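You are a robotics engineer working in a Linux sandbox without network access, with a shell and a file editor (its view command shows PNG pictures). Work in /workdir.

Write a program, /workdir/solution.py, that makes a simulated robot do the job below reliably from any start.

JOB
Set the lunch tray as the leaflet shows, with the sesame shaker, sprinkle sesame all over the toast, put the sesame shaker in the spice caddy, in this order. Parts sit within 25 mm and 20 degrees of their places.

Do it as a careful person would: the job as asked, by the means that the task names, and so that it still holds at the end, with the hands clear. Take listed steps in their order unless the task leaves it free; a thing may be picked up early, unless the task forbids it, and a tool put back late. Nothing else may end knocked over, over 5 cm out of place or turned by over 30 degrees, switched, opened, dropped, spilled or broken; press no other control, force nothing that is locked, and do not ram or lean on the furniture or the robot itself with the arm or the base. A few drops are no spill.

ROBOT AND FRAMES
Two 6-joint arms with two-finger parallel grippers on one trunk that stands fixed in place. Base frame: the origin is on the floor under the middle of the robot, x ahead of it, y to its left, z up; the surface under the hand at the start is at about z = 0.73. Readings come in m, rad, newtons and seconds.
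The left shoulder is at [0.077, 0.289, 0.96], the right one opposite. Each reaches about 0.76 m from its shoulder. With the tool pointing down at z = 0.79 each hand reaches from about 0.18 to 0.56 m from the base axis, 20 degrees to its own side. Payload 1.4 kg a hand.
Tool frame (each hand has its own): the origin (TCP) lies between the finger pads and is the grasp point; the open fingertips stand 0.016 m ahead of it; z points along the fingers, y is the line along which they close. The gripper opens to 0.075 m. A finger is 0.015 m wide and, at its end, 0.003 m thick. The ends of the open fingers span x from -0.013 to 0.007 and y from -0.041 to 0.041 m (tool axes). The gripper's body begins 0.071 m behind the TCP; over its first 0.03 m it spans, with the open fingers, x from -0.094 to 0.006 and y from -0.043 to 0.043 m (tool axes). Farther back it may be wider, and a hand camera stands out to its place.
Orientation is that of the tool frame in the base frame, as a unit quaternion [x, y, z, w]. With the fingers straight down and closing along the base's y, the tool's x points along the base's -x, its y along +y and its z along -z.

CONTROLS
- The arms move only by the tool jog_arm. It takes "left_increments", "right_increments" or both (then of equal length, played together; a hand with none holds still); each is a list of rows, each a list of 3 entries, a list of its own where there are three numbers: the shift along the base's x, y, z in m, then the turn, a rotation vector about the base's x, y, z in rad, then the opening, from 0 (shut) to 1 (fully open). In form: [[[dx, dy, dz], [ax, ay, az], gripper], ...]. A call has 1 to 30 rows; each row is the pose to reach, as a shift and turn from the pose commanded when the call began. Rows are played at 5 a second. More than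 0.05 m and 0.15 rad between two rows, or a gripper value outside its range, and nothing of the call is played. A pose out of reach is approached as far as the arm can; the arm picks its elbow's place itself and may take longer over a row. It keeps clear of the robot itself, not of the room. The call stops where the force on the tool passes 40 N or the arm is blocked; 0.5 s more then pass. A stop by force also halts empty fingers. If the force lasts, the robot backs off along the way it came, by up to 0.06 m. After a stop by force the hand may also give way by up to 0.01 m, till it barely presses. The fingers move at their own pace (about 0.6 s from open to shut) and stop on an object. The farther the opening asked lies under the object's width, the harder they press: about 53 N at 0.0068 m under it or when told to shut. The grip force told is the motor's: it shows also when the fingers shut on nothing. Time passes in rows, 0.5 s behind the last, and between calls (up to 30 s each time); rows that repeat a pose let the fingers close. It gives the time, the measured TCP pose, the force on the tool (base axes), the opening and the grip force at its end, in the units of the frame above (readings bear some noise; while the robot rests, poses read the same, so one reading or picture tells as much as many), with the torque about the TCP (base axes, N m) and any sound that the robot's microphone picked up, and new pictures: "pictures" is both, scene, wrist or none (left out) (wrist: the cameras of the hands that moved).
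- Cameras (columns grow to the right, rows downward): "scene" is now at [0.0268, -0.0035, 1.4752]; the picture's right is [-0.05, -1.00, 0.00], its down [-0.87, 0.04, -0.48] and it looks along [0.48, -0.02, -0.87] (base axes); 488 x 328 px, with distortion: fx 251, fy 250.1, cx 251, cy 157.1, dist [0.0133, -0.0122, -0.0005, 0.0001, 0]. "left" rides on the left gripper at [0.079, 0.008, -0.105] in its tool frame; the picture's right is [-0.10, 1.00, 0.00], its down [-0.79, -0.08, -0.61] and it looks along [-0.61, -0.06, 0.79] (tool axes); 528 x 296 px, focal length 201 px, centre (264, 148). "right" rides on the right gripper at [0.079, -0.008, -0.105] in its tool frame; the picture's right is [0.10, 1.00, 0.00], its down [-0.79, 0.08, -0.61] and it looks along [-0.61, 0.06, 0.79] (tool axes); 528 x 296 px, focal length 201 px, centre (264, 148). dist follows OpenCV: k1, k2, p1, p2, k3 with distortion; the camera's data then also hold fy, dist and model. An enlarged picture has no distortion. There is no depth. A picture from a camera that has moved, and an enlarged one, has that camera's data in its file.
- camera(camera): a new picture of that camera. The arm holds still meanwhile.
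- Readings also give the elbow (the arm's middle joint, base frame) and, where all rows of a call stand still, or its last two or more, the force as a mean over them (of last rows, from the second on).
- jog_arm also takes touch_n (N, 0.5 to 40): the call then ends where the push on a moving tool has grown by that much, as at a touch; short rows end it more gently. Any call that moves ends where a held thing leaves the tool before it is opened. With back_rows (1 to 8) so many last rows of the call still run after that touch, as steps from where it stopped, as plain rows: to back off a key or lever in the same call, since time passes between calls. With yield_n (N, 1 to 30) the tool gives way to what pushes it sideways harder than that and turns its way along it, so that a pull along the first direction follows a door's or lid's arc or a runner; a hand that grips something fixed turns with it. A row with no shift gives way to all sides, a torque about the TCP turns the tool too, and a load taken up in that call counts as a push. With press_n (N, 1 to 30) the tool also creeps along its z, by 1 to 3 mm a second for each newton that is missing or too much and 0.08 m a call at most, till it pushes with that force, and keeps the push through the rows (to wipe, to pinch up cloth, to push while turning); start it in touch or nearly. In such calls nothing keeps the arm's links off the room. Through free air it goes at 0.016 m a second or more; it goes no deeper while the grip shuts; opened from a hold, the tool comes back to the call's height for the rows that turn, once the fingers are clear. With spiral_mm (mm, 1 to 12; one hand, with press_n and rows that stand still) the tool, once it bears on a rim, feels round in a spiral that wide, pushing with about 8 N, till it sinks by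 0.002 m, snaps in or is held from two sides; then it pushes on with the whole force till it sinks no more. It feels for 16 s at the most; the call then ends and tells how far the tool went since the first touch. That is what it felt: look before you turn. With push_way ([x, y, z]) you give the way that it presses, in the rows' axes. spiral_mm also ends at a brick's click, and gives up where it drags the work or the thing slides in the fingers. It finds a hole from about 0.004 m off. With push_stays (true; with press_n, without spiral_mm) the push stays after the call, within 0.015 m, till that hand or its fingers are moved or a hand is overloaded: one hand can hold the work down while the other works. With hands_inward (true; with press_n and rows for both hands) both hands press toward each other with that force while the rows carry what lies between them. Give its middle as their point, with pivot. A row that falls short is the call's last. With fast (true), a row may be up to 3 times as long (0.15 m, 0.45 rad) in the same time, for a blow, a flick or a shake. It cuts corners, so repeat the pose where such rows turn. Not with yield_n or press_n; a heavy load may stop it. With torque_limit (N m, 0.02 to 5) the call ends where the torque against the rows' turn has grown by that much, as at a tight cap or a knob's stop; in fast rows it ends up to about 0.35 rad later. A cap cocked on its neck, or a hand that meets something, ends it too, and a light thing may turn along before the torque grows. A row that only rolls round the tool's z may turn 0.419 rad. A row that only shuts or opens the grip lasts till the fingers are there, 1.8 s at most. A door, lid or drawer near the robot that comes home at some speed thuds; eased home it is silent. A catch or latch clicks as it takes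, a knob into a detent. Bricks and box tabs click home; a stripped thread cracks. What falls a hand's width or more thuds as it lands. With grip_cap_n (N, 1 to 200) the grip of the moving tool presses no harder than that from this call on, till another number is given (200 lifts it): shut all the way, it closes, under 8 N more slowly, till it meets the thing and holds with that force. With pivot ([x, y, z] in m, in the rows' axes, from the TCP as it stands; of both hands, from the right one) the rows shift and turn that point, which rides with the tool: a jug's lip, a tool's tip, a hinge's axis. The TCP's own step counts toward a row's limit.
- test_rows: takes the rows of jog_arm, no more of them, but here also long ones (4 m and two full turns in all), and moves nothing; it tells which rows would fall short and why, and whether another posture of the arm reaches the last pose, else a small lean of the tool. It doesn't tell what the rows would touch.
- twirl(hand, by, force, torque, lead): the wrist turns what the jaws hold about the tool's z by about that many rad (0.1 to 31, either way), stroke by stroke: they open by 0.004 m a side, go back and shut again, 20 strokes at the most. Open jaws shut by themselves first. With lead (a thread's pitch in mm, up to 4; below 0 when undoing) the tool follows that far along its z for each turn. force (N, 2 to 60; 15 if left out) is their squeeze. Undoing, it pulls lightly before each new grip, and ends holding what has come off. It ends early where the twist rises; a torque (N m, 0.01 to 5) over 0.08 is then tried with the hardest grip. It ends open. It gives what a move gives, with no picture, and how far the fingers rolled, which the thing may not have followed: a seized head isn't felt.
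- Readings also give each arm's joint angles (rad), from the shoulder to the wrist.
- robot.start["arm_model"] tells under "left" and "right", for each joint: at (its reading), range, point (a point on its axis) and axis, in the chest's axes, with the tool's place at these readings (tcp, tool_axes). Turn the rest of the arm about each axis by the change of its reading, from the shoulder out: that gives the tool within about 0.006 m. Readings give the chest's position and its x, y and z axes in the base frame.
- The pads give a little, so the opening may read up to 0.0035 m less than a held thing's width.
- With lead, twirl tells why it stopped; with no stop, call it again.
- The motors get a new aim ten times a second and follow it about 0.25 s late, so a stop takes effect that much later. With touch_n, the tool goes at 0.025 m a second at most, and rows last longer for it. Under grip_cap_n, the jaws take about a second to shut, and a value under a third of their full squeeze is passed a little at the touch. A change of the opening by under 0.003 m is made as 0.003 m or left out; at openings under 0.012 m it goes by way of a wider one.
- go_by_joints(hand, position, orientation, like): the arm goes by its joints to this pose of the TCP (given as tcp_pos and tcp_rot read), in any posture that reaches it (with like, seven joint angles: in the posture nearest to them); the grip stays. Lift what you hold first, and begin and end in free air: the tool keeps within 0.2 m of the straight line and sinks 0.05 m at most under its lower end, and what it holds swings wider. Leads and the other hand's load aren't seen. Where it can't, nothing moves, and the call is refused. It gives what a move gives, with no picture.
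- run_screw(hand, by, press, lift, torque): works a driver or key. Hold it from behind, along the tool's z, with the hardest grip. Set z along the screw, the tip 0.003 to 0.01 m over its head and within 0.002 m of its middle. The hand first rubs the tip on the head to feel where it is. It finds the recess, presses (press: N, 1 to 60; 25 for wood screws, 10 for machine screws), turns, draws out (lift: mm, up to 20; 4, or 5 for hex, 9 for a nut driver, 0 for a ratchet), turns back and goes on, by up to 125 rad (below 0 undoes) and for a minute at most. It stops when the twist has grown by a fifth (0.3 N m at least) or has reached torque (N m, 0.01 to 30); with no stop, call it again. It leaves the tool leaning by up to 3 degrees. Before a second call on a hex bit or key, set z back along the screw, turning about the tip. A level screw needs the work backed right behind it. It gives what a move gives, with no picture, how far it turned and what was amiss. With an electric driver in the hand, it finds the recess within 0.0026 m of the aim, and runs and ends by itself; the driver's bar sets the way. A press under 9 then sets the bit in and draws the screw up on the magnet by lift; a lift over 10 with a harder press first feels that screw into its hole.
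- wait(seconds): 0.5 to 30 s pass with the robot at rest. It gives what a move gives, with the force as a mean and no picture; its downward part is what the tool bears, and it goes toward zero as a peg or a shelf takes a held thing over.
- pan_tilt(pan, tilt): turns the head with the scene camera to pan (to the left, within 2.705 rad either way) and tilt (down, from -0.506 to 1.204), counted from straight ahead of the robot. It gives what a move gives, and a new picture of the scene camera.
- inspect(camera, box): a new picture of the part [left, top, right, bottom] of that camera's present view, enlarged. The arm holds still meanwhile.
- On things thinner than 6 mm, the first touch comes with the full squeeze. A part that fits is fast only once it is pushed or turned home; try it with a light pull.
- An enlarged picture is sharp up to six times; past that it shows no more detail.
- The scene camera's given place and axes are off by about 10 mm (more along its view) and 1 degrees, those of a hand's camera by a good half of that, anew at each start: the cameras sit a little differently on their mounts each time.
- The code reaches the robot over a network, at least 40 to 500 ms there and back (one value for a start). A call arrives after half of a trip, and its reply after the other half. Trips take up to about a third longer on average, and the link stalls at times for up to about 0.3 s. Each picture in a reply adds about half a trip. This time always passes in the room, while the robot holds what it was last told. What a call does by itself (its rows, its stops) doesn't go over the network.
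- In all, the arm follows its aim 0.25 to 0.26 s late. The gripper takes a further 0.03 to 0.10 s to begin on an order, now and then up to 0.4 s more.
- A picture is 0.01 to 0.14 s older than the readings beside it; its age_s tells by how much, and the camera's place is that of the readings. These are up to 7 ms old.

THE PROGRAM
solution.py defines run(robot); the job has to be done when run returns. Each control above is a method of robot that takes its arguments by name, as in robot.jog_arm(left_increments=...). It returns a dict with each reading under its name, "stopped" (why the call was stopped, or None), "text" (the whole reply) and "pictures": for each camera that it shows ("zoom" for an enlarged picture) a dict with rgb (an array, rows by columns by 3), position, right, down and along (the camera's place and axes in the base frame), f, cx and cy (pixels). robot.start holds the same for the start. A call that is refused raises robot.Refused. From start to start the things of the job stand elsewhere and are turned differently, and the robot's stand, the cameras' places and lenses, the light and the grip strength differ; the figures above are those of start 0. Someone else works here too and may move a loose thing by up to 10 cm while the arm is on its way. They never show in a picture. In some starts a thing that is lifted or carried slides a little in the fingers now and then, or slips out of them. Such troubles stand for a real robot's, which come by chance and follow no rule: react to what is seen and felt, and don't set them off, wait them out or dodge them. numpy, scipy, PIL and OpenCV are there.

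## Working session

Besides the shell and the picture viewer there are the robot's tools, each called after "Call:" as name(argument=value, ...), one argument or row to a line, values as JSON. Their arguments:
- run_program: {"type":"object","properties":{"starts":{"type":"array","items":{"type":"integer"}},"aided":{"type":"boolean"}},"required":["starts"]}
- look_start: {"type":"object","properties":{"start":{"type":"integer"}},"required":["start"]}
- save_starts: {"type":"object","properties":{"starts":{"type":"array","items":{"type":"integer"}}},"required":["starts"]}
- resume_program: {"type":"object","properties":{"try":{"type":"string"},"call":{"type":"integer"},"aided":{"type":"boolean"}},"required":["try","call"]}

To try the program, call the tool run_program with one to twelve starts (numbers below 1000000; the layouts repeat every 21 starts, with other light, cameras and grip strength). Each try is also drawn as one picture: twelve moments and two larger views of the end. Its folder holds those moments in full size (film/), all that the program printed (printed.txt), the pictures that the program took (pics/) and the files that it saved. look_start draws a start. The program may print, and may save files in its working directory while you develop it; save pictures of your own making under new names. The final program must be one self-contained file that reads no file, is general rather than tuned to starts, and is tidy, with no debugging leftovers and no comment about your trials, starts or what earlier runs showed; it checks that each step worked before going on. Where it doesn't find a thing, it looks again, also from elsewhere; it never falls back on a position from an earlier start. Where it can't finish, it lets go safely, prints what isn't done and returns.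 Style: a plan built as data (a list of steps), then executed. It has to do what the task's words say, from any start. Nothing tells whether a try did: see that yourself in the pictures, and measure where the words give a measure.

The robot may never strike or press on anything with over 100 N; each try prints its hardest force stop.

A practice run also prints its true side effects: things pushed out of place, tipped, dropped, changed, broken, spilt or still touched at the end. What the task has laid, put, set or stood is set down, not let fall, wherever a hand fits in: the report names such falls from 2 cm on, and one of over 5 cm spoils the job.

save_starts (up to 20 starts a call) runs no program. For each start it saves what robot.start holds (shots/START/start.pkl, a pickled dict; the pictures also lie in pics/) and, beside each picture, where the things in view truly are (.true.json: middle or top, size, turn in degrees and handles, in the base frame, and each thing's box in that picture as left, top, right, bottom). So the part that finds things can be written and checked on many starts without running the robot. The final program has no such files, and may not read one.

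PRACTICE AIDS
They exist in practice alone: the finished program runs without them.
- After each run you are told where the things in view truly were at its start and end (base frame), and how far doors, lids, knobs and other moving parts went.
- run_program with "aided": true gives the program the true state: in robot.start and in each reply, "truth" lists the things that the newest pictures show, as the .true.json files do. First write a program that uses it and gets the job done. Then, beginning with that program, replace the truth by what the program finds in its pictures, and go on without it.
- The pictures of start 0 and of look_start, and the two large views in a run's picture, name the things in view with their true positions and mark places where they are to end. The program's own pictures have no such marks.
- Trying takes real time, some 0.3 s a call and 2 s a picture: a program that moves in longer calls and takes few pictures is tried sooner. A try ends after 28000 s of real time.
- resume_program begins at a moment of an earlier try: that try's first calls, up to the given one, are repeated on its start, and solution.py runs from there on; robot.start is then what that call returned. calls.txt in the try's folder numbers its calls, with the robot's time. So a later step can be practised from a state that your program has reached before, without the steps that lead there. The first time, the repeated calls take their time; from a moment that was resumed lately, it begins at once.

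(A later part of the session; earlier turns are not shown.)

```bash
cd /workdir; cat src/e_motion.py src/g_world.py
```

```text
# ---------------------------------------------------------------- one arm

BACKLASH = np.array([0.0007, 0.0035, 0.002, 0.012, 0.009, 0.010])
FLEX = np.array([0.0, 0.0, 0.0, 0.14, 0.21, 0.0])
# What may be wrong with the readings: the arm's stand, the tool, each joint's zero, each joint's passing play.
ERROR_SPREAD = np.array([0.015, 0.015, 0.012, 0.012, 0.012, 0.02] + [0.002] * 3 + [0.007] * 3
                        + [0.002, 0.002, 0.004, 0.04, 0.025, 0.035] + [0.002, 0.002, 0.001, 0.004, 0.004, 0.006])
STAND, TOOL, ZERO, PLAY = (slice(k, k + 6) for k in range(0, 24, 6))
SPARE = 0.05


def joint_line(*stops):
    """Closely spaced joint angles from stop to stop."""
    parts = [np.linspace(a, b, int(abs(b - a).max() / 0.04) + 2) for a, b in zip(stops, stops[1:])]
    return np.vstack(parts)


class Arm:
    """Moves one arm in the frame of the scene camera, and learns from the hand's camera where it truly is."""

    def __init__(self, robot, hand):
        self.robot, self.hand = robot, hand
        self.errors, self.covariance = np.zeros(24), np.diag(ERROR_SPREAD ** 2)
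        self.slack, self.opening = np.zeros(6), OPENING
        self.gains, self.calibrated = np.ones(3), False
        self.held = self.grip = None
        self.q = np.zeros(6)
        self.read(robot.start)
        self.lens = View(robot.start["pictures"][hand])
        self.mount = inverse(chain(hand, self.q)[0]) @ self.lens.given

    def read(self, reply):
        q = np.delete(reply[self.hand + "_joint angles"], 2)
        keep = np.ones(24)
        keep[PLAY] = np.exp(-np.linalg.norm(q - self.q) / 1.0)
        self.errors = self.errors * keep
        self.covariance = self.covariance * np.outer(keep, keep) + np.diag((1 - keep ** 2) * ERROR_SPREAD ** 2)
        self.q, self.width, self.squeeze = q, reply[self.hand + "_width"], reply[self.hand + "_grip_force"]
        return reply

    def feels(self, name, least=0.0):
        """Whether the fingers press on something as wide as the named thing."""
        width = HOLDS[name].width
        return self.squeeze >= least and max(width - 0.007, 0.4 * width) < self.width < width + 0.006

    def model(self, q, errors):
        """The true stand, joint offsets and tool offset under these errors."""
        tool, points, axes = chain(self.hand, q)
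        lever = (points[..., 4, :] + tool[..., :3, 3])[..., None, :] / 2 - points
        offsets = errors[ZERO] + errors[PLAY] + FLEX * np.sum(np.cross(lever, -UP) * axes, -1)
        base = frame(shoulder(self.hand))
        return nudged(base, errors[STAND]) @ inverse(base), offsets, nudged(frame(), errors[TOOL])

    def tool_at(self, q, errors=None):
        stand, offsets, tip = self.model(q, self.errors if errors is None else errors)
        return stand @ chain(self.hand, q + offsets)[0] @ tip

    @property
    def tool(self):
        return self.tool_at(self.q)

    def joints(self, tools):
        """The joint readings that bring the tool to these true poses, and the room left to the limits."""
        stand, _, tip = self.model(self.q, self.errors)
        q, room = joints_for(self.hand, inverse(stand) @ tools @ inverse(tip))
        q = q - self.model(q, self.errors)[1]
        return q, np.minimum(room, np.minimum(q - JOINT_LOW, JOINT_HIGH - q).min(-1))

    def links(self, q):
        """The true tool poses, and the points and axes of the joints."""
        stand, offsets, tip = self.model(q, self.errors)
        tools, points, axes = chain(self.hand, q + offsets)
        return stand @ tools @ tip, apply(stand, points), axes

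    def camera(self):
        """Where the hand's camera should be, that pose's covariance, and how it changes with the errors."""
        pose = self.tool @ self.mount
        slopes = np.array([gap(pose, self.tool_at(self.q, self.errors + 1e-4 * e) @ self.mount) / 1e-4
                           for e in np.eye(24)]).T
        return pose, slopes @ self.covariance @ slopes.T, slopes

    def learn(self, found, information):
        """Takes in the camera's pose that a picture gave, fitted with camera() as its prior."""
        expected, spread, slopes = self.camera()
        gain = self.covariance @ slopes.T @ np.linalg.inv(spread)
        left = np.linalg.inv(np.linalg.inv(spread) + information)
        self.errors = self.errors + gain @ gap(expected, found)
        self.covariance = self.covariance - gain @ (spread - left) @ gain.T

    def play(self, joints, rests=2, **options):
        """One call through these joint angles, with the joints' backlash taken up."""
        start, last, rows = chain(self.hand, self.q + BACKLASH * self.slack)[0], self.q, []
        for q in joints:
            self.slack, last = np.clip(self.slack + (q - last) / 0.003, -1, 1), q
            step = gap(start, chain(self.hand, q + BACKLASH * self.slack)[0])
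            rows.append([step[:3].tolist(), step[3:].tolist(), self.opening / OPENING])
        try:
            reply = self.read(self.robot.jog_arm(**{self.hand + "_increments": rows + rows[-1:] * rests}, **options))
        except self.robot.Refused as refusal:
            raise Trouble(f"a move was refused: {refusal}")
        if self.held and not self.feels(self.held, 0.4 * bool(reply["stopped"])):
            name, self.held = self.held, None
            raise Slip(name)
        if "out of reach" in reply["text"] or reply["stopped"] and "grip_cap_n" not in options:
            raise Trouble(f"the {self.hand} arm was stopped: {reply['stopped'] or 'out of reach'}")
        return reply

    def follow(self, path, speed=0.04):
        """Along closely spaced joint angles, setting off and stopping gently; speed is in metres per row."""
        path = np.vstack([self.q, np.clip(path, JOINT_LOW + 0.02, JOINT_HIGH - 0.02)])
        tools = chain(self.hand, path)[0]
        steps = np.maximum(np.linalg.norm(np.diff(tools[:, :3, 3], axis=0), axis=1),
                           0.35 * np.linalg.norm(rotvec(tools[1:, :3, :3] @ inverse(tools[:-1])[:, :3, :3]), axis=1))
        along = np.r_[0, np.cumsum(steps + 1e-9)]
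        calls = int(along[-1] / (17 * speed)) + 1
        share = np.linspace(0, 1, int(1.5 * along[-1] / calls / speed) + 3)[1:]
        for k in range(calls):
            stations = (k + share ** 2 * (3 - 2 * share)) * along[-1] / calls
            self.play(np.transpose([np.interp(stations, along, q) for q in path.T]), rests=2 * (k == calls - 1))

    def reach(self, tool, speed=0.015, within=0.0015):
        """Straight to a true pose nearby, going after what is left of the way."""
        q, room = self.joints(tool)
        if room < 0:
            raise Trouble("a pose is out of reach")
        for _ in range(3):
            self.follow(joint_line(self.q, q), speed)
            if np.linalg.norm(gap(self.tool, tool) * [1, 1, 1, 0.08, 0.08, 0.04]) < within:
                break

    def creep(self, point, *shifts):
        """Takes a point that rides on the hand through small shifts. The wrist, which has much play, stays as it is."""
        _, points, axes = self.links(self.q)
        steps = np.array(shifts) @ np.linalg.inv(np.cross(axes[:3], point - points[:3]))
        self.follow(self.q + np.pad(steps, ((0, 0), (0, 3))), 0.004)

    def fingers(self, opening, force=200):
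        self.opening = float(np.clip(opening, 0, OPENING))
        self.play([self.q], rests=1 if opening else 7, grip_cap_n=force)

    def box_round(self, point, width):
        """The part of the hand's picture, that many pixels wide, that shows a point."""
        self.lens.pose = self.tool @ self.mount
        half = self.lens.size * width / self.lens.size[0] / 2
        middle = np.clip(self.lens.project(point), half, self.lens.size - half)
        return np.r_[middle - half, middle + half].astype(int).tolist()

    def view(self, box=None):
        """What the hand's camera sees, all of it or enlarged, with the hand itself blocked out."""
        reply = self.robot.inspect(camera=self.hand, box=box) if box else self.robot.camera(camera=self.hand)
        view = View(reply["pictures"]["zoom" if box else self.hand], self.gains, self.mount)
        margin = int(view.f / 70) + 1
        for side, k in product((-1, 1), range(len(FINGER) - 1)):
            view.block(finger_corners(self.width, side)[4 * k:4 * k + 8], margin)
        view.block(BODY_CORNERS, margin)
        view.pose = self.tool @ self.mount
        return view


# ---------------------------------------------------------------- knowing where things are

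HEAD = (-0.08, 1.0)
SEARCH_ORDER = ("tray", "leaflet", "plate", "toast", "bowl", "milk", "jelly", "mandarin", "salad", "spoon", "straw",
                "shaker", "caddy")
STANDS = {"spoon": ("rest", 0.012), "straw": ("holder", 0.005)}
LOOKOUTS = ((0.40, 0.35), (0.40, 0.05), (0.52, 0.30))
ROBOT_POINTS = grid(np.linspace(-0.1, 0.16, 6), np.linspace(-0.44, 0.44, 30), [0.03, 0.128])


class World:
    """The poses of the things, kept up to date from the scene camera and the hands' cameras."""

    def __init__(self, robot):
        self.robot = robot
        self.arms = [Arm(robot, hand) for hand in SIDE]
        self.poses = {"robot": frame([0, 0, TABLE])}
        self.missing, self.taken, self.doubted = set(SEARCH_ORDER), set(), {}
        self.eye = self.gains = self.boxes = self.lens = self.plain = None
        self.top, self.sprinkled = 0.0, False

    def held(self):
        return [arm.held for arm in self.arms if arm.held]

    def shaped(self):
        """The things whose outlines can be fitted."""
        unfit = ["leaflet", "toast"] + [name for name in riders("milk", self.poses) if name not in self.held()]
        return {name: pose for name, pose in self.poses.items() if name in SHAPES and name not in unfit}

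    def forget(self, name):
        self.missing |= {name} & set(SEARCH_ORDER)
        self.poses = without(self.poses, name)

    def put(self, name, pose):
        """Records a thing's pose, and that of what rides on it or holds it."""
        for rider in riders(name, self.poses):
            self.poses[rider] = pose @ inverse(self.poses[name]) @ self.poses[rider]
        if name in STANDS and name not in self.taken:
            self.poses[STANDS[name][0]] = pose
        self.poses[name] = pose

    def scene_view(self):
        """The table in one sharp picture, with the robot blocked out."""
        if self.boxes is None:
            whole = self.lens = View(self.robot.pan_tilt(pan=HEAD[0], tilt=HEAD[1])["pictures"]["scene"])
            width, height = (whole.size * 0.35).astype(int)
            top = int(np.clip(whole.project([0.93, 0, TABLE])[1], 0, whole.size[1] - 2 * height))
            self.boxes = [[int(u), v, int(u + width), int(v + height)] for v in (top, int(top + height - 4))
                          for u in np.linspace(0, whole.size[0] - width, 3)]
        picture = stitch([self.robot.inspect(camera="scene", box=box)["pictures"]["zoom"] for box in self.boxes])
        if self.gains is None:
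            self.gains = white_balance(picture)
        view = View(picture, self.gains, self.eye)
        view.blocked = cv2.dilate((picture["rgb"].max(2) == 0).astype(np.float32), np.ones((5, 5)))
        view.block(apply(self.poses["robot"], ROBOT_POINTS), 10)
        cube = grid([-0.05, 0.05], [-0.05, 0.05], [-0.05, 0.05])
        for arm in self.arms:
            tool, joints, _ = arm.links(arm.q)
            stations = np.vstack([joints[1:5], tool[:3, 3]])
            for a, b in zip(stations, stations[1:]):
                view.block(np.vstack([a + cube, b + cube]))
        return view

    def find(self, view, name):
        """A thing's upright pose in a view, sought where it was and then on the whole table; None if it isn't there."""
        if name == "straw" and "straw" in self.taken and "milk" in self.poses and sticks_out(view, self.poses["milk"]):
            return shifted(self.poses["milk"], SEAT * UP)
        stand, lift = STANDS.get(name, (None, 0.0))
        regions = [self.square(name, 0.14), (TABLE_LOW, TABLE_HIGH)]
        if name == "toast":
            regions = [self.square("plate", 0.025)]
        elif name == "straw" and name in self.taken:
            regions = [self.square(stand, 0.02)]
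        elif name in self.taken and name in self.lost():
            regions = []
        yaws = np.arange(-2.2, -0.9, 0.025) if name == "leaflet" else None
        for low, high in filter(None, regions):
            score, pose = detect(view, name, low, high, TABLE + lift, yaws)
            if score > SHAPES[name].needs:
                if stand and name in self.taken and np.linalg.norm((pose - self.poses[stand])[:2, 3]) > 0.03:
                    lift = 0.0
                if name not in ("tray", "caddy", "leaflet"):
                    pose[2, 3] = floor_under(pose[:3, 3], self.poses) + lift
                if name == "tray":
                    facing = yaw_of(self.poses[name]) if name in self.poses else np.radians(-125)
                    pose[:3, :3] = about(2, facing + wrap(yaw_of(pose) - facing, np.pi))
                return pose
        return None

    def square(self, name, half):
        """Two corners of a square round a thing's last known place, if it has one."""
        return (self.poses[name][:2, 3] - half, self.poses[name][:2, 3] + half) if name in self.poses else None

    def scan(self, view, names, camera=None):
        """Finds the named things in a view, each where no other has been found, and fits them to their outlines."""
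        blocked, covers, found = view.blocked, {}, []
        for name in SEARCH_ORDER:
            view.blocked = np.max([blocked, *[cover for other, cover in covers.items()
                                              if other != "leaflet" or name not in ("straw", "shaker")]], 0)
            pose = self.find(view, name) if name in names else None
            if pose is not None:
                self.put(name, pose)
                found.append(name)
            if (pose is not None or name not in names and name in self.poses) and name not in ("tray", "plate", "shaker"):
                body = "plate" if name == "toast" else name
                covers[name] = view.mask(apply(self.poses[body], SHAPES[body].points))
        view.blocked = blocked
        spreads = {name: looseness(0.008, 0, 0, 0.1 * bool(SHAPES[name].period)) for name in found if name in self.shaped()}
        if spreads:
            poses, _, _ = fit(view, self.shaped(), spreads, camera)
            for name in spreads:
                self.put(name, poses[name])
        gone = {name for name in names if name not in self.poses or self.in_sight(view, name)}
        self.missing = (self.missing | gone) - set(found)

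    def in_sight(self, view, name):
        """Whether most of a thing would be in a view if it were still where it was."""
        return sample(view.blocked, view.project(apply(self.poses[name], SHAPES[name].points)), 1.0).mean() < 0.25

    def survey(self):
        """Parks the empty hands and finds everything anew."""
        for arm in self.arms:
            if not arm.held:
                self.park(arm)
        view = self.scene_view()
        if self.eye is None:
            self.scan(view, SEARCH_ORDER, (view.given, looseness(0.001, 0.015, 0.02, 0.001)))
            self.eye = self.lens.pose = view.pose
        self.top = table_top(view, self.top)
        self.scan(view, [name for name in SEARCH_ORDER if name not in self.held()])
        for name in self.lost():
            self.locate(name, view)

    def lookouts(self):
        """Views of the table from elsewhere, by the cameras of the empty hands."""
        for (x, y), arm in product(LOOKOUTS, self.arms[::-1]):
            if not arm.held and "tray" in self.poses:
                self.prepare(arm)
                self.go(arm, arm.joints(frame([x, y * SIDE[arm.hand], 0.96], about(1, -0.5) @ DOWN))[0])
                self.look(arm)
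                view = self.hand_view(arm)
                self.park(arm)
                yield view

    def require(self, name):
        """Makes sure that a thing has been found, with the hands' cameras if the scene camera doesn't show it."""
        for view in self.lookouts() if name in self.missing - set(self.lost()) else []:
            self.scan(view, [name])
            if name not in self.missing:
                break
        if (name in self.missing or name not in self.poses) and fallen(name) not in self.poses:
            raise Trouble(f"the {name} isn't found")

    def lost(self):
        """The missing things that may have toppled."""
        return [name for name in FALLS if name in self.missing and not {name, fallen(name)} & set(self.held())]

    def locate(self, name, scene):
        """Finds a lost thing however it lies: roughly in one view, then well with two more from a hand's camera."""
        self.forget(name)
        self.forget(fallen(name))
        middle = FALLS[name].length / 2 * UP
        for view in concatenated([scene], self.lookouts()):
            score, pose = max([best_pose([view], name, point, self.poses, self.top)
                               for point in likely_points(view, name, self.poses, self.top)], key=itemgetter(0))
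            if score > 0.08:
                point = apply(pose, middle)
                score, pose = best_pose(self.close_views(point, [view]), name, point, self.poses, self.top)
                if score > 0.15:
                    break
        else:
            return
        if tilt_of(pose) < 0.25:
            foot = apply(pose, middle) - middle
            floor = floor_under(foot, self.poses)
            self.put(name, frame(np.r_[foot[:2], foot[2] if foot[2] > floor + 0.008 else floor], upright(pose)[:3, :3]))
            self.missing.discard(name)
        else:
            self.poses[fallen(name)] = pose @ inverse(FALLS[name].lying)

    def close_views(self, point, views):
        """The views of a point and two more, from other sides, by the nearer hand's camera."""
        arm = min(self.arms, key=lambda arm: bool(arm.held) + np.linalg.norm(point - shoulder(arm.hand)))
        self.prepare(arm)
        for _ in range(2):
            self.go(arm, vantage(arm, point, views, self.poses))
            self.look(arm)
            views = [*views, self.hand_view(arm, arm.box_round(point, 240))]
        self.park(arm)
        return views

    def seed_counts(self):
        """How many seeds lie round each of the toast's spots."""
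        toast, cell = self.poses["toast"], 0.0006
        middle = self.lens.project(toast[:3, 3] + 0.02 * UP)
        box = np.r_[middle - [51, 34], middle + [51, 34]].astype(int).tolist()
        view = View(self.robot.inspect(camera="scene", box=box)["pictures"]["zoom"], self.gains, self.eye)
        corner = toast[:2, 3] - 0.1
        seeds = specks(view.plan_view(view.rgb, toast[2, 3] + 0.02, corner, (334, 334), cell)) * cell + corner
        counts = np.sum(np.linalg.norm(seeds[:, None] - apply(toast, TOAST_SPOTS)[:, :2], axis=2) < 0.016, 0)
        if self.plain is None:
            self.plain = counts
        return counts - self.plain

    def go(self, arm, joints):
        arm.follow(joint_line(*route(arm, joints, self.poses, arm.width)))

    def park(self, arm):
        side = SIDE[arm.hand]
        joints = joints_for(arm.hand, frame([0.10, 0.62 * side, 0.94], about(2, 1.45 * side) @ DOWN))[0]
        if abs(joints - arm.q).max() > 0.15:
            self.go(arm, joints)

    def hand_view(self, arm, box=None):
        view = arm.view(box)
        view.block(apply(self.poses["robot"], ROBOT_POINTS), 4)
        return view

    def look(self, arm, target=None):
        """Fits the hand's camera and the things that it sees to each other; tells how well each was seen."""
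        view = self.hand_view(arm)
        expected, spread, _ = arm.camera()
        if arm.held:
            self.put(arm.held, arm.tool @ inverse(arm.grip))
        poses = self.shaped()
        spreads = {name: looseness(0.005 if name in (target, "caddy") else 0.002, 0.0005, 0.003,
                                   0.03 * bool(SHAPES[name].period))
                   for name in poses if name != arm.held and name not in self.missing}
        spreads["tray"] = looseness(0.001, 0.0005, 0.002, 0.005)
        unsure = np.sqrt(np.trace(spread[3:, 3:]))
        if unsure > 0.02:
            align(view, {name: poses[name] for name in spreads}, min(2.5 * unsure, 0.16))
        poses, seen, information = fit(view, poses, spreads, (expected, spread))
        if target in seen and seen[target][1] > 10 and seen[target][0] < (0.15 if arm.held else 0.3):
            self.doubt(target)
        arm.learn(view.pose, information)
        for name in spreads:
            if seen[name][0] > 0.5:
                self.put(name, poses[name])
        if arm.held:
            seen[arm.held] = self.feel(arm, view)
        return seen

    def doubt(self, name):
        """Breaks a step off because a thing isn't seen, unless it has been found there again since the last time."""
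        place = self.poses[name][:3, 3]
        if np.linalg.norm(place - self.doubted.get(name, 0.0)) > 0.008:
            self.doubted[name] = place
            raise Trouble(f"the {name} isn't where it was")

    def feel(self, arm, view):
        """Fits the held thing's pose in the hand."""
        name, pose = arm.held, arm.tool @ inverse(arm.grip)
        lever = arm.tool[:3, 3] - pose[:3, 3]
        spread = looseness(0.003, 0.002, HOLDS[name].sag, 0.05 * bool(SHAPES[name].period or HOLDS[name].flare), lever)
        poses, seen, _ = fit(view, {name: pose}, {name: spread}, reaches=(12, 8, 5, 3, 2, 2))
        if seen[name][0] > 0.4:
            arm.grip = inverse(poses[name]) @ arm.tool
        self.put(name, arm.tool @ inverse(arm.grip))
        return seen[name]

    def prepare(self, arm):
        """Before an arm's first use: finds its camera's place from the fingertips, and its errors from the tray."""
        if arm.calibrated:
            return
        side, middle = SIDE[arm.hand], self.poses["tray"][:3, 3]
        spot = np.array([np.clip(middle[0] - 0.03, 0.29, 0.42), middle[1] + 0.05 * side, 0.90])
        arm.opening, mount = OPENING, None
        for roll, tilt in ((0.0, 0.0), (-0.9, -0.25), (0.6, -0.3)):
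            goal = arm.joints(frame(spot, about(2, side * roll) @ about(1, tilt) @ DOWN))[0]
            arm.follow(joint_line(*route(arm, goal, self.poses, OPENING)))
            if mount is None:
                reply = self.robot.inspect(camera=arm.hand, box=[158, 60, 370, 179])
                arm.gains = white_balance(reply["pictures"]["zoom"])
                mount = fit_mount(View(reply["pictures"]["zoom"], arm.gains), chain(arm.hand, arm.q)[0], arm.width)
                arm.mount = arm.mount if mount is None else mount
            self.look(arm)
        arm.calibrated = True
        self.poses["robot"] = arm.model(arm.q, arm.errors)[0] @ frame([0, 0, TABLE])
```

```bash
cd /workdir; cat src/f_plan.py
```

```text
# ---------------------------------------------------------------- keeping clear

SAFE_HEIGHT = TABLE + 0.15
PAD_X = -0.001


def finger_points(width):
    levels = [0.016, 0.006, -0.004, -0.017, -0.03, -0.043, -0.056, -0.075]
    x0, x1, thick = (np.interp(np.negative(levels), -FINGER[:, 0], column) for column in FINGER.T[1:])
    return np.array([[x, side * (width / 2 + t), z] for z, a, b, t in zip(levels, x0, x1, thick)
                     for x in np.linspace(a, b, int((b - a) / 0.018) + 2) for side in (-1, 1)])


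def hand_balls(arm, q):
    """Centres and radii of balls round the gripper's body, its camera, the wrist and the forearm."""
    tools, joints, axes = arm.links(q)
    body = grid([-0.078, -0.055, -0.031, -0.008], [-0.028, 0.0, 0.028], [-0.088])
    stalk = [[0.025, 0, -0.112], [0.05, 0, -0.112], [0.087, 0.008 * SIDE[arm.hand], -0.115], [-0.044, 0, -0.125]]
    motor = SIDE[arm.hand] * axes[:, 4]
    links = np.stack([joints[:, 4], joints[:, 4] + 0.04 * motor, joints[:, 4] + 0.07 * motor, joints[:, 3],
                      0.7 * joints[:, 3] + 0.3 * joints[:, 2]], 1)
    radii = np.r_[[0.023] * len(body), 0.018, 0.018, 0.027, 0.042, 0.046, 0.044, 0.042, 0.056, 0.05]
    return np.concatenate([apply(tools, np.vstack([body, stalk])), links], 1), radii


def thing_points(name):
    """Points round the foot and the top of a thing, in its own frame."""
    if name in HULLS:
        return HULLS[name]
    rings = [oblong(s.half_x, s.half_y, s.corner, z, s.x) for s in SOLIDS[name] for z in (0.0, s.top)]
    return np.unique(np.vstack(rings).round(4), axis=0)


def offsets(points, poses, near):
    """For each solid: which of the points are near it, how far they are beside it, and how far above it."""
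    for name, pose in poses.items():
        local = (points - pose[:3, 3]).astype(np.float32) @ pose[:3, :3].astype(np.float32)
        for s in SOLIDS[name]:
            x, y, above = abs(local[:, 0] - s.x) - s.half_x, abs(local[:, 1] - s.y) - s.half_y, local[:, 2] - s.top
            which = np.flatnonzero((x < near) & (y < near) & (above < near))
            x, y = x[which] + s.corner, y[which] + s.corner
            beside = np.hypot(np.maximum(x, 0), np.maximum(y, 0)) + np.minimum(np.maximum(x, y), 0) - s.corner
            yield which, abs(beside + s.wall / 2) - s.wall / 2 if s.wall else beside, above[which]


def clearance(points, poses, radii=0.0, most=0.03):
    """The least distance between each set of balls (sets x balls x 3) and the table or any thing."""
    flat = points.reshape(-1, 3)
    distance = flat[:, 2] - TABLE
    for which, beside, above in offsets(flat, poses, most + np.max(radii)):
        distance[which] = np.minimum(distance[which], np.maximum(beside, above))
    return np.minimum((distance.reshape(points.shape[:-1]) - radii).min(-1), most)


def rise_needed(points, poses, radii=0.0, margin=0.012):
    """How far each set of balls has to rise to pass over everything with a margin."""
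    flat, room = points.reshape(-1, 3), np.broadcast_to(radii, points.shape[:-1]).ravel() + margin
    rise = TABLE + room - flat[:, 2]
    for which, beside, above in offsets(flat, poses, room.max() + 0.05):
        rise[which] = np.maximum(rise[which], np.where(beside < room[which], room[which] - above, -1.0))
    return rise.reshape(points.shape[:-1]).max(-1)


def hand_clearance(arm, q, width, poses, touching=None):
    """The hand's clearance at these joint angles; only its fingers may come to the thing that it is touching."""
    others = {name: pose for name, pose in poses.items() if name != touching}
    points = finger_points(width)
    fingers = apply(arm.tool_at(q), points) + np.outer(0.006 * ramp(points[:, 2], -0.03, 0.0), UP)
    centres, radii = hand_balls(arm, q)
    return np.minimum(clearance(fingers, others), clearance(centres, poses, radii))


def lift_needed(arm, name, grip, things, poses, margin=0.012, guess=0.04):
    """How far each pose of a held thing has to rise, at a guess by that much, till it and the hand are clear."""
    carried = np.vstack([thing_points(name), apply(grip, finger_points(HOLDS[name].width))])
    centres, radii = hand_balls(arm, arm.joints(shifted(things, guess * UP) @ grip)[0])
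    return np.maximum(rise_needed(apply(things, carried), poses, margin=margin),
                      rise_needed(centres - guess * UP, poses, radii, margin - 0.002))


# ---------------------------------------------------------------- routes

def way_back(tools):
    """The shift that draws each hand back and raises it by 1."""
    way = UP - 2 * tools[..., :3, 2] * (tools[..., 2:3, 2] < -0.3)
    return way / way[..., 2:]


def raised(arm, q, height=SAFE_HEIGHT, inward=0.0):
    """Joint angles with the hand drawn back till all of it is over that height, as far as the joints allow."""
    tool = arm.tool_at(q)
    centres, radii = hand_balls(arm, q[None])
    rise = max(height - min(tool[2, 3] - 0.02, (centres[0, :, 2] - radii).min()), 0.0)
    out = unit((tool[:3, 3] - shoulder(arm.hand)) * [1, 1, 0])
    q = arm.joints(shifted(tool, rise * way_back(tool) - inward * out))[0]
    return np.clip(q, JOINT_LOW + [0.1, 0.1, 0.5, 0.1, 0.1, 0.1], JOINT_HIGH - 0.1)


def route(arm, goal, poses, width):
    """Stops that take the empty hand up, across and down to the goal's joint angles without touching anything."""
    best = (np.inf, None)
    for extra, pull_first, pull_last in product((0.0, 0.05), (0.0, 0.08, 0.2), (0.0, 0.08, 0.2)):
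        first = [raised(arm, arm.q, SAFE_HEIGHT + extra * (k > 0), pull_first * (k > 0)) for k in range(2)]
        last = [raised(arm, goal, SAFE_HEIGHT + extra * (k < 1), pull_last * (k < 1)) for k in range(2)]
        stops = [arm.q, *first, *last, goal]
        room = hand_clearance(arm, joint_line(*stops[1:-1]), width, poses).min()
        cost = abs(np.diff(stops, axis=0)).max(1).sum() - 200 * room
        if room > 0.004 and cost < best[0]:
            best = (cost, stops)
        if room >= 0.03:
            break
    if best[1] is None:
        raise Trouble("no clear way for the hand")
    return best[1]


def vantage(arm, point, views, poses):
    """Joint angles from which the hand's camera looks down on a point, from a side that other views lack."""
    headings, tilts, rolls = grid(np.arange(12) * np.pi / 6, [0.0, 0.25, 0.5, 0.75], np.arange(8) * np.pi / 4).T
    tools = frame(point, about(2, headings) @ about(1, tilts) @ about(2, rolls) @ DOWN) @ frame([-0.008, 0.0, -0.13])
    q, room = arm.joints(tools)
    sights = unit((tools @ arm.mount)[:, :3, 3] - point)
    likeness = np.max([sights @ unit(view.pose[:3, 3] - point) for view in views], 0) + 2 * ramp(sights[:, 2], 0.85, 0.0)
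    costs = np.where((room > 2 * SPARE) & (hand_clearance(arm, q, OPENING, poses) >= 0.025), likeness, np.inf)
    if np.isinf(costs.min()):
        raise Trouble("no place to look from")
    return q[np.argmin(costs)]


def carry_route(arm, name, grip, start, goal, poses):
    """Joint angles that carry an upright thing from over start to over goal as low as the things between allow.

    Returns the cost, the joint angles and the heights over start and goal; None where there is no such way.
    """
    t = np.linspace(0, 1, 41)
    chord = goal[:3, 3] - start[:3, 3]
    side = np.cross(UP, chord) / (np.linalg.norm(chord[:2]) + 1e-6)
    spin = wrap(yaw_of(goal) - yaw_of(start))
    ways = [(0.0, 0.0)] + [(size * sign, size * sign * skew) for size in (0.05, 0.1, 0.17) for sign in (-1, 1)
                           for skew in (0.0, -0.6, 0.6)]
    best = None
    for angle, (bow, skew) in product((spin, spin - 2 * np.pi * np.sign(spin)), ways):
        bulge = bow * np.sin(np.pi * t) + skew * np.sin(2 * np.pi * t)
        things = frame(start[:3, 3] + np.outer(t, chord) + np.outer(bulge, side), about(2, yaw_of(start) + t * angle))
        things[:, 2, 3] = TABLE
        if arm.joints(shifted(things, 0.04 * UP) @ grip)[1].min() < -0.1:
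            continue
        rise = lift_needed(arm, name, grip, things, poses)
        rise[[0, -1]] = np.maximum(rise[[0, -1]], np.array([start[2, 3], goal[2, 3]]) - TABLE + 0.012)
        length = np.linalg.norm(np.diff(things[:, :3, 3], axis=0), axis=1).sum() + 0.1 * abs(angle)
        rise = np.max(rise - 0.5 * np.maximum(abs(t[:, None] - t) * length - 0.02, 0), 1)
        q, room = arm.joints(shifted(things, np.outer(rise, UP)) @ grip)
        cost = 0.25 * length + 3 * rise.max() + 3 * rise.mean() + max(0.15 - room.min(), 0)
        if room.min() > SPARE / 2 and abs(np.diff(q, axis=0)).max() < 0.4 and (best is None or cost < best[0]):
            best = (cost, q, TABLE + rise[[0, -1]])
    return best


def swing_route(arm, name, grip, start, goal, poses):
    """Joint angles that tip a held thing from one posture to another, clear of all else; None if there are none."""
    things = arm.tool_at(np.linspace(start, goal, 25)) @ inverse(grip)
    rise = np.maximum(lift_needed(arm, name, grip, things, poses, 0.016, 0.0), 0)
    rise = np.max(rise - 0.008 * np.maximum(abs(np.arange(25)[:, None] - np.arange(25)) - 1, 0), 1)
    q, room = arm.joints(shifted(things, np.outer(rise, UP)) @ grip)
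    tilts = tilt_of(things)
    return joint_line(start, *q, goal) if room.min() > 0 and tilts.max() < tilts[[0, -1]].max() + 0.05 else None


# ---------------------------------------------------------------- grips

ASKEW = 0.2  # a held thing that is tilted by more has to be righted before it is carried
TILTS = np.radians([0, 12, -12, 24, -24, 33, -33, 41, -41, 47, -47, 52, -52, 56, -56])


def grips_for(name):
    """Tool poses in the thing's frame, and what each costs for not being square to it."""
    hold, grips, costs = HOLDS[name], [], []
    for point, lean, tilt, flip in product(hold.points, hold.leans, TILTS, (0.0, np.pi)):
        square = about(0, lean - hold.flare)
        rotation = square @ about(1, tilt) @ about(2, flip) @ DOWN
        lowest = max(((square.T @ rotation) @ [x, 0, FINGER[0, 0]])[2] for x in FINGER[0, 1:3])
        centre = ((square.T @ rotation) @ [PAD_X, 0, FINGER[0, 0]])[2]
        reach = hold.depth + (centre - lowest) * (hold.depth < 0.005)
        tip = point + reach * (square @ -UP if hold.flare or hold.depth < 0.005 else rotation[:, 2])
        grips.append(frame(tip - rotation @ [PAD_X, 0, FINGER[0, 0]], rotation))
        costs.append(0.5 * tilt ** 2 + 2 * abs(lean) + 10 * np.linalg.norm(np.subtract(point, hold.points[0])))
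    return np.array(grips), np.array(costs)


def spins_of(name):
    return frame(rotation=about(2, np.arange(HOLDS[name].spins) * 2 * np.pi / HOLDS[name].spins))


def standoff(name, thing, tools):
    """The tool poses drawn back from a grip till the fingertips are clear over the thing."""
    rise = thing[2, 3] + SOLIDS[name][0].top + 0.035 - tools[..., 2, 3]
    way = np.cross(tools[..., :3, 1], np.cross(UP, tools[..., :3, 1])) if HOLDS[name].width < 0.015 else way_back(tools)
    return shifted(tools, way * (rise / way[..., 2])[..., None])


def release_width(name):
    return min(max(HOLDS[name].width + 0.009, 0.013), HOLDS[name].opening)


def release_pose(name, thing, grips):
    """The tool poses that hold a thing at its place, or as little over it as keeps the fingertips off the floor."""
    lowest = apply(grips, finger_points(release_width(name)))[..., 2].min(-1)
    return shifted(thing @ grips, np.maximum(-lowest, 0)[..., None] * UP)


def grip_costs(arm, name, thing, tools, width, poses, spare=SPARE):
    """What it costs to come down to each tool pose at a thing, by the room to joint limits and to other things."""
    shape, tools = tools.shape[:-2], tools.reshape(-1, 4, 4)
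    (q, room), (q_over, room_over) = arm.joints(tools), arm.joints(standoff(name, thing, tools))
    room = np.minimum(room, room_over)
    costs, able = np.full(len(tools), np.inf), np.flatnonzero(room > spare)
    if len(able):
        poses = dict(poses, **{name: thing})
        free = np.minimum(*[hand_clearance(arm, joints[able], width, poses, name) for joints in (q, q_over)])
        costs[able] = np.where(free > 0.1 * spare - 0.003, 3 * ramp(free, 0.014, 0.0) ** 2 + 2 * ramp(room[able], 0.3, 0.0) ** 2, np.inf)
    return costs.reshape(shape)


def cocked(name, rotation):
    """The turn of a thing about its grip point that shutting fingers give it when they come askew by that much."""
    point = frame(HOLDS[name].points[0])
    return point @ frame(rotation=turn(rotation)) @ inverse(point)


def righted(arm, name, grip, pose, poses, source=None):
    """An upright pose near that of a held thing, clear of all else, with the way there; None if there is none.

    Where an upright pose is given as a source, the thing can be carried from that one to it.
    """
    start, level = arm.joints(pose @ grip)[0], upright(pose)
    level[2, 3] = TABLE
    shifts = grid(*[np.linspace(-0.16, 0.16, 9)] * 2, [0.0])
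    things = (shifted(level, shifts)[:, None] @ frame(rotation=about(2, np.linspace(-2.8, 2.8, 15)))).reshape(-1, 4, 4)
    things = shifted(things, np.outer(lift_needed(arm, name, grip, things, poses), UP))
    q, room = arm.joints(things @ grip)
    costs = abs(q - start).max(1) + 10 * things[:, 2, 3] + np.where(room > 2 * SPARE, ramp(room, 0.3, 0.0), np.inf)
    if source is not None:
        costs += 0.3 * abs(q - arm.joints(source @ grip)[0]).sum(1)
    for k in ever_sparser(costs):
        way = swing_route(arm, name, grip, start, q[k], poses)
        if way is not None and (source is None or carry_route(arm, name, grip, source, things[k], poses)):
            return things[k], way
    return None


def ever_sparser(costs, count=16):
    """The flat indices of the lowest finite cost and of ever more widely spaced higher ones."""
    ranks = np.arange(count) ** 2
    return np.argsort(costs, None)[ranks[ranks < np.isfinite(costs).sum()]]


class Choice(NamedTuple):
    """How to take a thing: the tool's pose in its frame, and how the thing turns as the fingers shut."""
    cost: float
    arm: Arm
    grip: np.ndarray
    cock: np.ndarray


def choose_grip(arms, name, start, goal, poses, further=None):
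    """The cheapest way to both take the thing at start and set it at goal; None if there is none.

    further(arm, grip) is what a grip costs for the work between the two. A goal of None only asks for lifting it.
    """
    grips, costs = grips_for(name)
    spins, options = spins_of(name), []
    standing = {other: pose for other, pose in poses.items() if other != name}
    others = without(poses, name)
    yaws, end = np.arange(len(spins)) * 2 * np.pi / len(spins), start if goal is None else goal
    turning = 0.15 * abs(wrap(yaw_of(end) - yaw_of(start) + yaws - yaws[:, None]))
    for arm, askew in product(arms, HOLDS[name].askew):
        cock = spins @ cocked(name, askew) @ inverse(spins)
        take = grip_costs(arm, name, start, start @ (cock @ spins)[:, None] @ grips, HOLDS[name].opening, standing)
        leave = 0.0 if goal is None else grip_costs(
            arm, name, goal, release_pose(name, goal, spins[:, None] @ grips), release_width(name), others)
        total = take[:, None] + leave + turning[..., None] + costs + 20 * np.linalg.norm(askew)
        for g in np.flatnonzero(np.isfinite(total).any((0, 1))) if further else []:
            total[..., g] += further(arm, grips[g])
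        for i, j, g in zip(*np.unravel_index(ever_sparser(total), total.shape)):
            options.append((Choice(total[i, j, g], arm, spins[i] @ grips[g], cock[i]), end @ spins[j] @ inverse(spins[i])))
    for choice, end in sorted(options, key=lambda option: option[0].cost):
        lifted = (start @ choice.cock,)
        if tilt_of(start @ choice.cock) > ASKEW:
            lifted = righted(choice.arm, name, choice.grip, start @ choice.cock, others)
        if lifted and goal is None:
            return choice
        way = lifted and carry_route(choice.arm, name, choice.grip, upright(lifted[0]), end, others)
        if way:
            return choice._replace(cost=choice.cost + way[0])
    return None


def free_spots(name, poses, top):
    """Points of the table and the tray where a thing can stand well clear of all else."""
    spots = grid(np.arange(0.24, 0.62, 0.02), np.arange(-0.56, 0.50, 0.02), [TABLE])
    spots[:, 2] = [floor_under(spot, poses) for spot in spots]
    radius = np.linalg.norm(thing_points(name)[:, :2], axis=1).max() + 0.016
    foot = lathe(*[(r, 0.003) for r in np.linspace(0, radius, 8)])[::3]
    inland = on_table(top, spots[:, None] + circle(radius + 0.002, 0.0, 12)).all(1)
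    return spots[inland & (clearance(spots[:, None] + foot, without(poses, name)) > 0.002)]


def floor_under(point, poses):
    """The height of what a thing with its middle at that point stands on."""
    for name in ("caddy", "tray"):
        floor = SOLIDS[name][0]
        if name in poses and np.all(abs(apply(inverse(poses[name]), point)[:2]) < floor[:2]):
            return TABLE + floor.top
    return TABLE


def spread_out(spots, count, spacing=0.05):
    """The first spots of a list that keep some distance from each other."""
    chosen = []
    for spot in spots:
        if len(chosen) < count and all(np.linalg.norm(spot - other) > spacing for other in chosen):
            chosen.append(spot)
    return chosen


def choose_relay(arms, name, goal, poses, top, further=None):
    """A free pose that one grip can bring the thing to, and another from there to its goal; None if there is none."""
    start, options = poses[name], []
    spots, near = free_spots(name, poses, top), (start if goal is None else goal)[:2, 3]
    spots = spots[np.argsort(np.linalg.norm(spots[:, :2] - (near + [0.36, -0.1]) / 2, axis=1))]
    turns = np.arange(8) * np.pi / 4 if goal is None else [0.0, 0.5, -0.5] if SHAPES[name].period else [0.0]
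    for spot, turned in product(spread_out(spots, 40), turns):
        pose = frame(spot, about(2, yaw_of(start) + turned))
        second = choose_grip(arms, name, pose, goal, dict(without(poses, name), **{name: pose}), further)
        first = second and choose_grip(arms, name, start, pose, poses)
        if first:
            options.append((first.cost + second.cost, pose))
        if len(options) == 5:
            break
    return min(options, key=itemgetter(0))[1] if options else None


def in_the_way(arms, name, goal, poses):
    """What can be lifted and leaves no room to take the named thing, or to set it at its goal; None if nothing does."""
    start = poses[name]
    goal = goal if choose_grip(arms, name, start, None, poses) else None
    near = (start if goal is None else goal)[:2, 3]
    others = set(without(poses, name)) & {"bowl", "salad", "milk", "mandarin", "jelly", "spoon"}
    for other in sorted(others, key=lambda other: np.linalg.norm(poses[other][:2, 3] - near))[:3]:
        frees = choose_grip(arms, name, start, goal, without(poses, other))
        if frees and choose_grip(arms, other, poses[other], None, poses):
            return other
    return None


def sight_cost(arm, grip):
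    """What a grip on the straw costs for the view that the hand's camera has of its tip."""
    camera = grip @ arm.mount
    tip = inverse(camera)[:3, 3]
    slant = np.linalg.norm(camera[:2, 3]) / camera[2, 3]
    return slant ** 2 if 0 < slant < 2.2 and -0.68 < tip[1] / tip[2] < -0.2 else np.inf


# ---------------------------------------------------------------- tipping the shaker

DRY_TIP, LEAST_TIP, USUAL_TIP, MOST_TIP = np.radians([106, 121, 132, 138])
MOUTH = np.array([0.0, 0.0, 0.086])
SHAKE = frame([0.0, 0.0, -0.045])
LEAD = np.array([0.015, 0.0, 0.0])
INWARD = 0.8  # seeds bounce, so the aim lies nearer to the toast's middle than the spot does
TOAST_SPOTS = np.array([(0.035 * x, 0.032 * y, 0.02) for x, y in (
    (0, 0), (-1, -1), (1, -1), (1, 1), (-1, 1), (-1, 0), (0, -1), (1, 0), (0, 1))])


def tipped(toast, spots, tips, heading, spin):
    """The shaker's poses that strew seeds on each of the toast's spots, tipped by each of the tips.

    It tips toward heading and is turned by spin about its own axis; for columns of these there are rows of poses.
    """
    rotations = about(2, heading) @ about(1, tips) @ about(2, spin)
    mouths = apply(toast, spots * [INWARD, INWARD, 1]) - about(2, heading) @ LEAD
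    return frame(mouths - rotations @ MOUTH, rotations)


def cleared(arm, grip, shakers, poses):
    """The shaker's poses raised till it and the hand are clear of everything, at both ends of a shake."""
    flat, others = shakers.reshape(-1, 4, 4), without(poses, "shaker")
    rise = np.maximum(*[lift_needed(arm, "shaker", grip, flat @ stroke, others, margin, 0.07)
                        for stroke, margin in ((frame(), 0.018), (SHAKE, 0.012))])
    return shifted(flat, np.outer(rise, UP)).reshape(shakers.shape)


def choose_pour(arm, grip, poses, tip=USUAL_TIP):
    """The cheapest way to tip the shaker that far over the toast: its cost, and its heading and spin."""
    ways = np.array(list(product(np.arange(36) * np.pi / 18, repeat=2)))
    spots = np.tile(TOAST_SPOTS[1:5], (2, 1))
    shakers = tipped(poses["toast"], spots, np.repeat([tip, DRY_TIP], 4), ways[:, :1], ways[:, 1:])
    q, room = arm.joints(shifted(shakers, 0.07 * UP) @ grip)
    able = (room.min(1) > 0) & (np.ptp(q, axis=1).max(1) < 1.3)
    if not able.any():
        return np.inf, None
    shakers = cleared(arm, grip, shakers[able], poses)
    room = arm.joints(np.hstack([shakers, shakers[:, :4] @ SHAKE]) @ grip)[1].min(1)
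    fall = apply(shakers[:, :4], [MOUTH])[..., 0, 2] - apply(poses["toast"], spots[:4])[:, 2]
    costs = np.where((room > SPARE) & (fall.max(1) < 0.13), 40 * fall.mean(1) + 2 * ramp(room, 0.3, 0.0) ** 2, np.inf)
    return costs.min(), ways[able][np.argmin(costs)]


def farthest_pour(arm, poses, wish):
    """The way to tip the held shaker as nearly as far as wished, and how far that is."""
    for tip in np.arange(min(wish, MOST_TIP), LEAST_TIP - 0.05, -np.radians(1)):
        cost, way = choose_pour(arm, arm.grip, poses, tip)
        if np.isfinite(cost):
            return way, tip
    return None, 0.0
```

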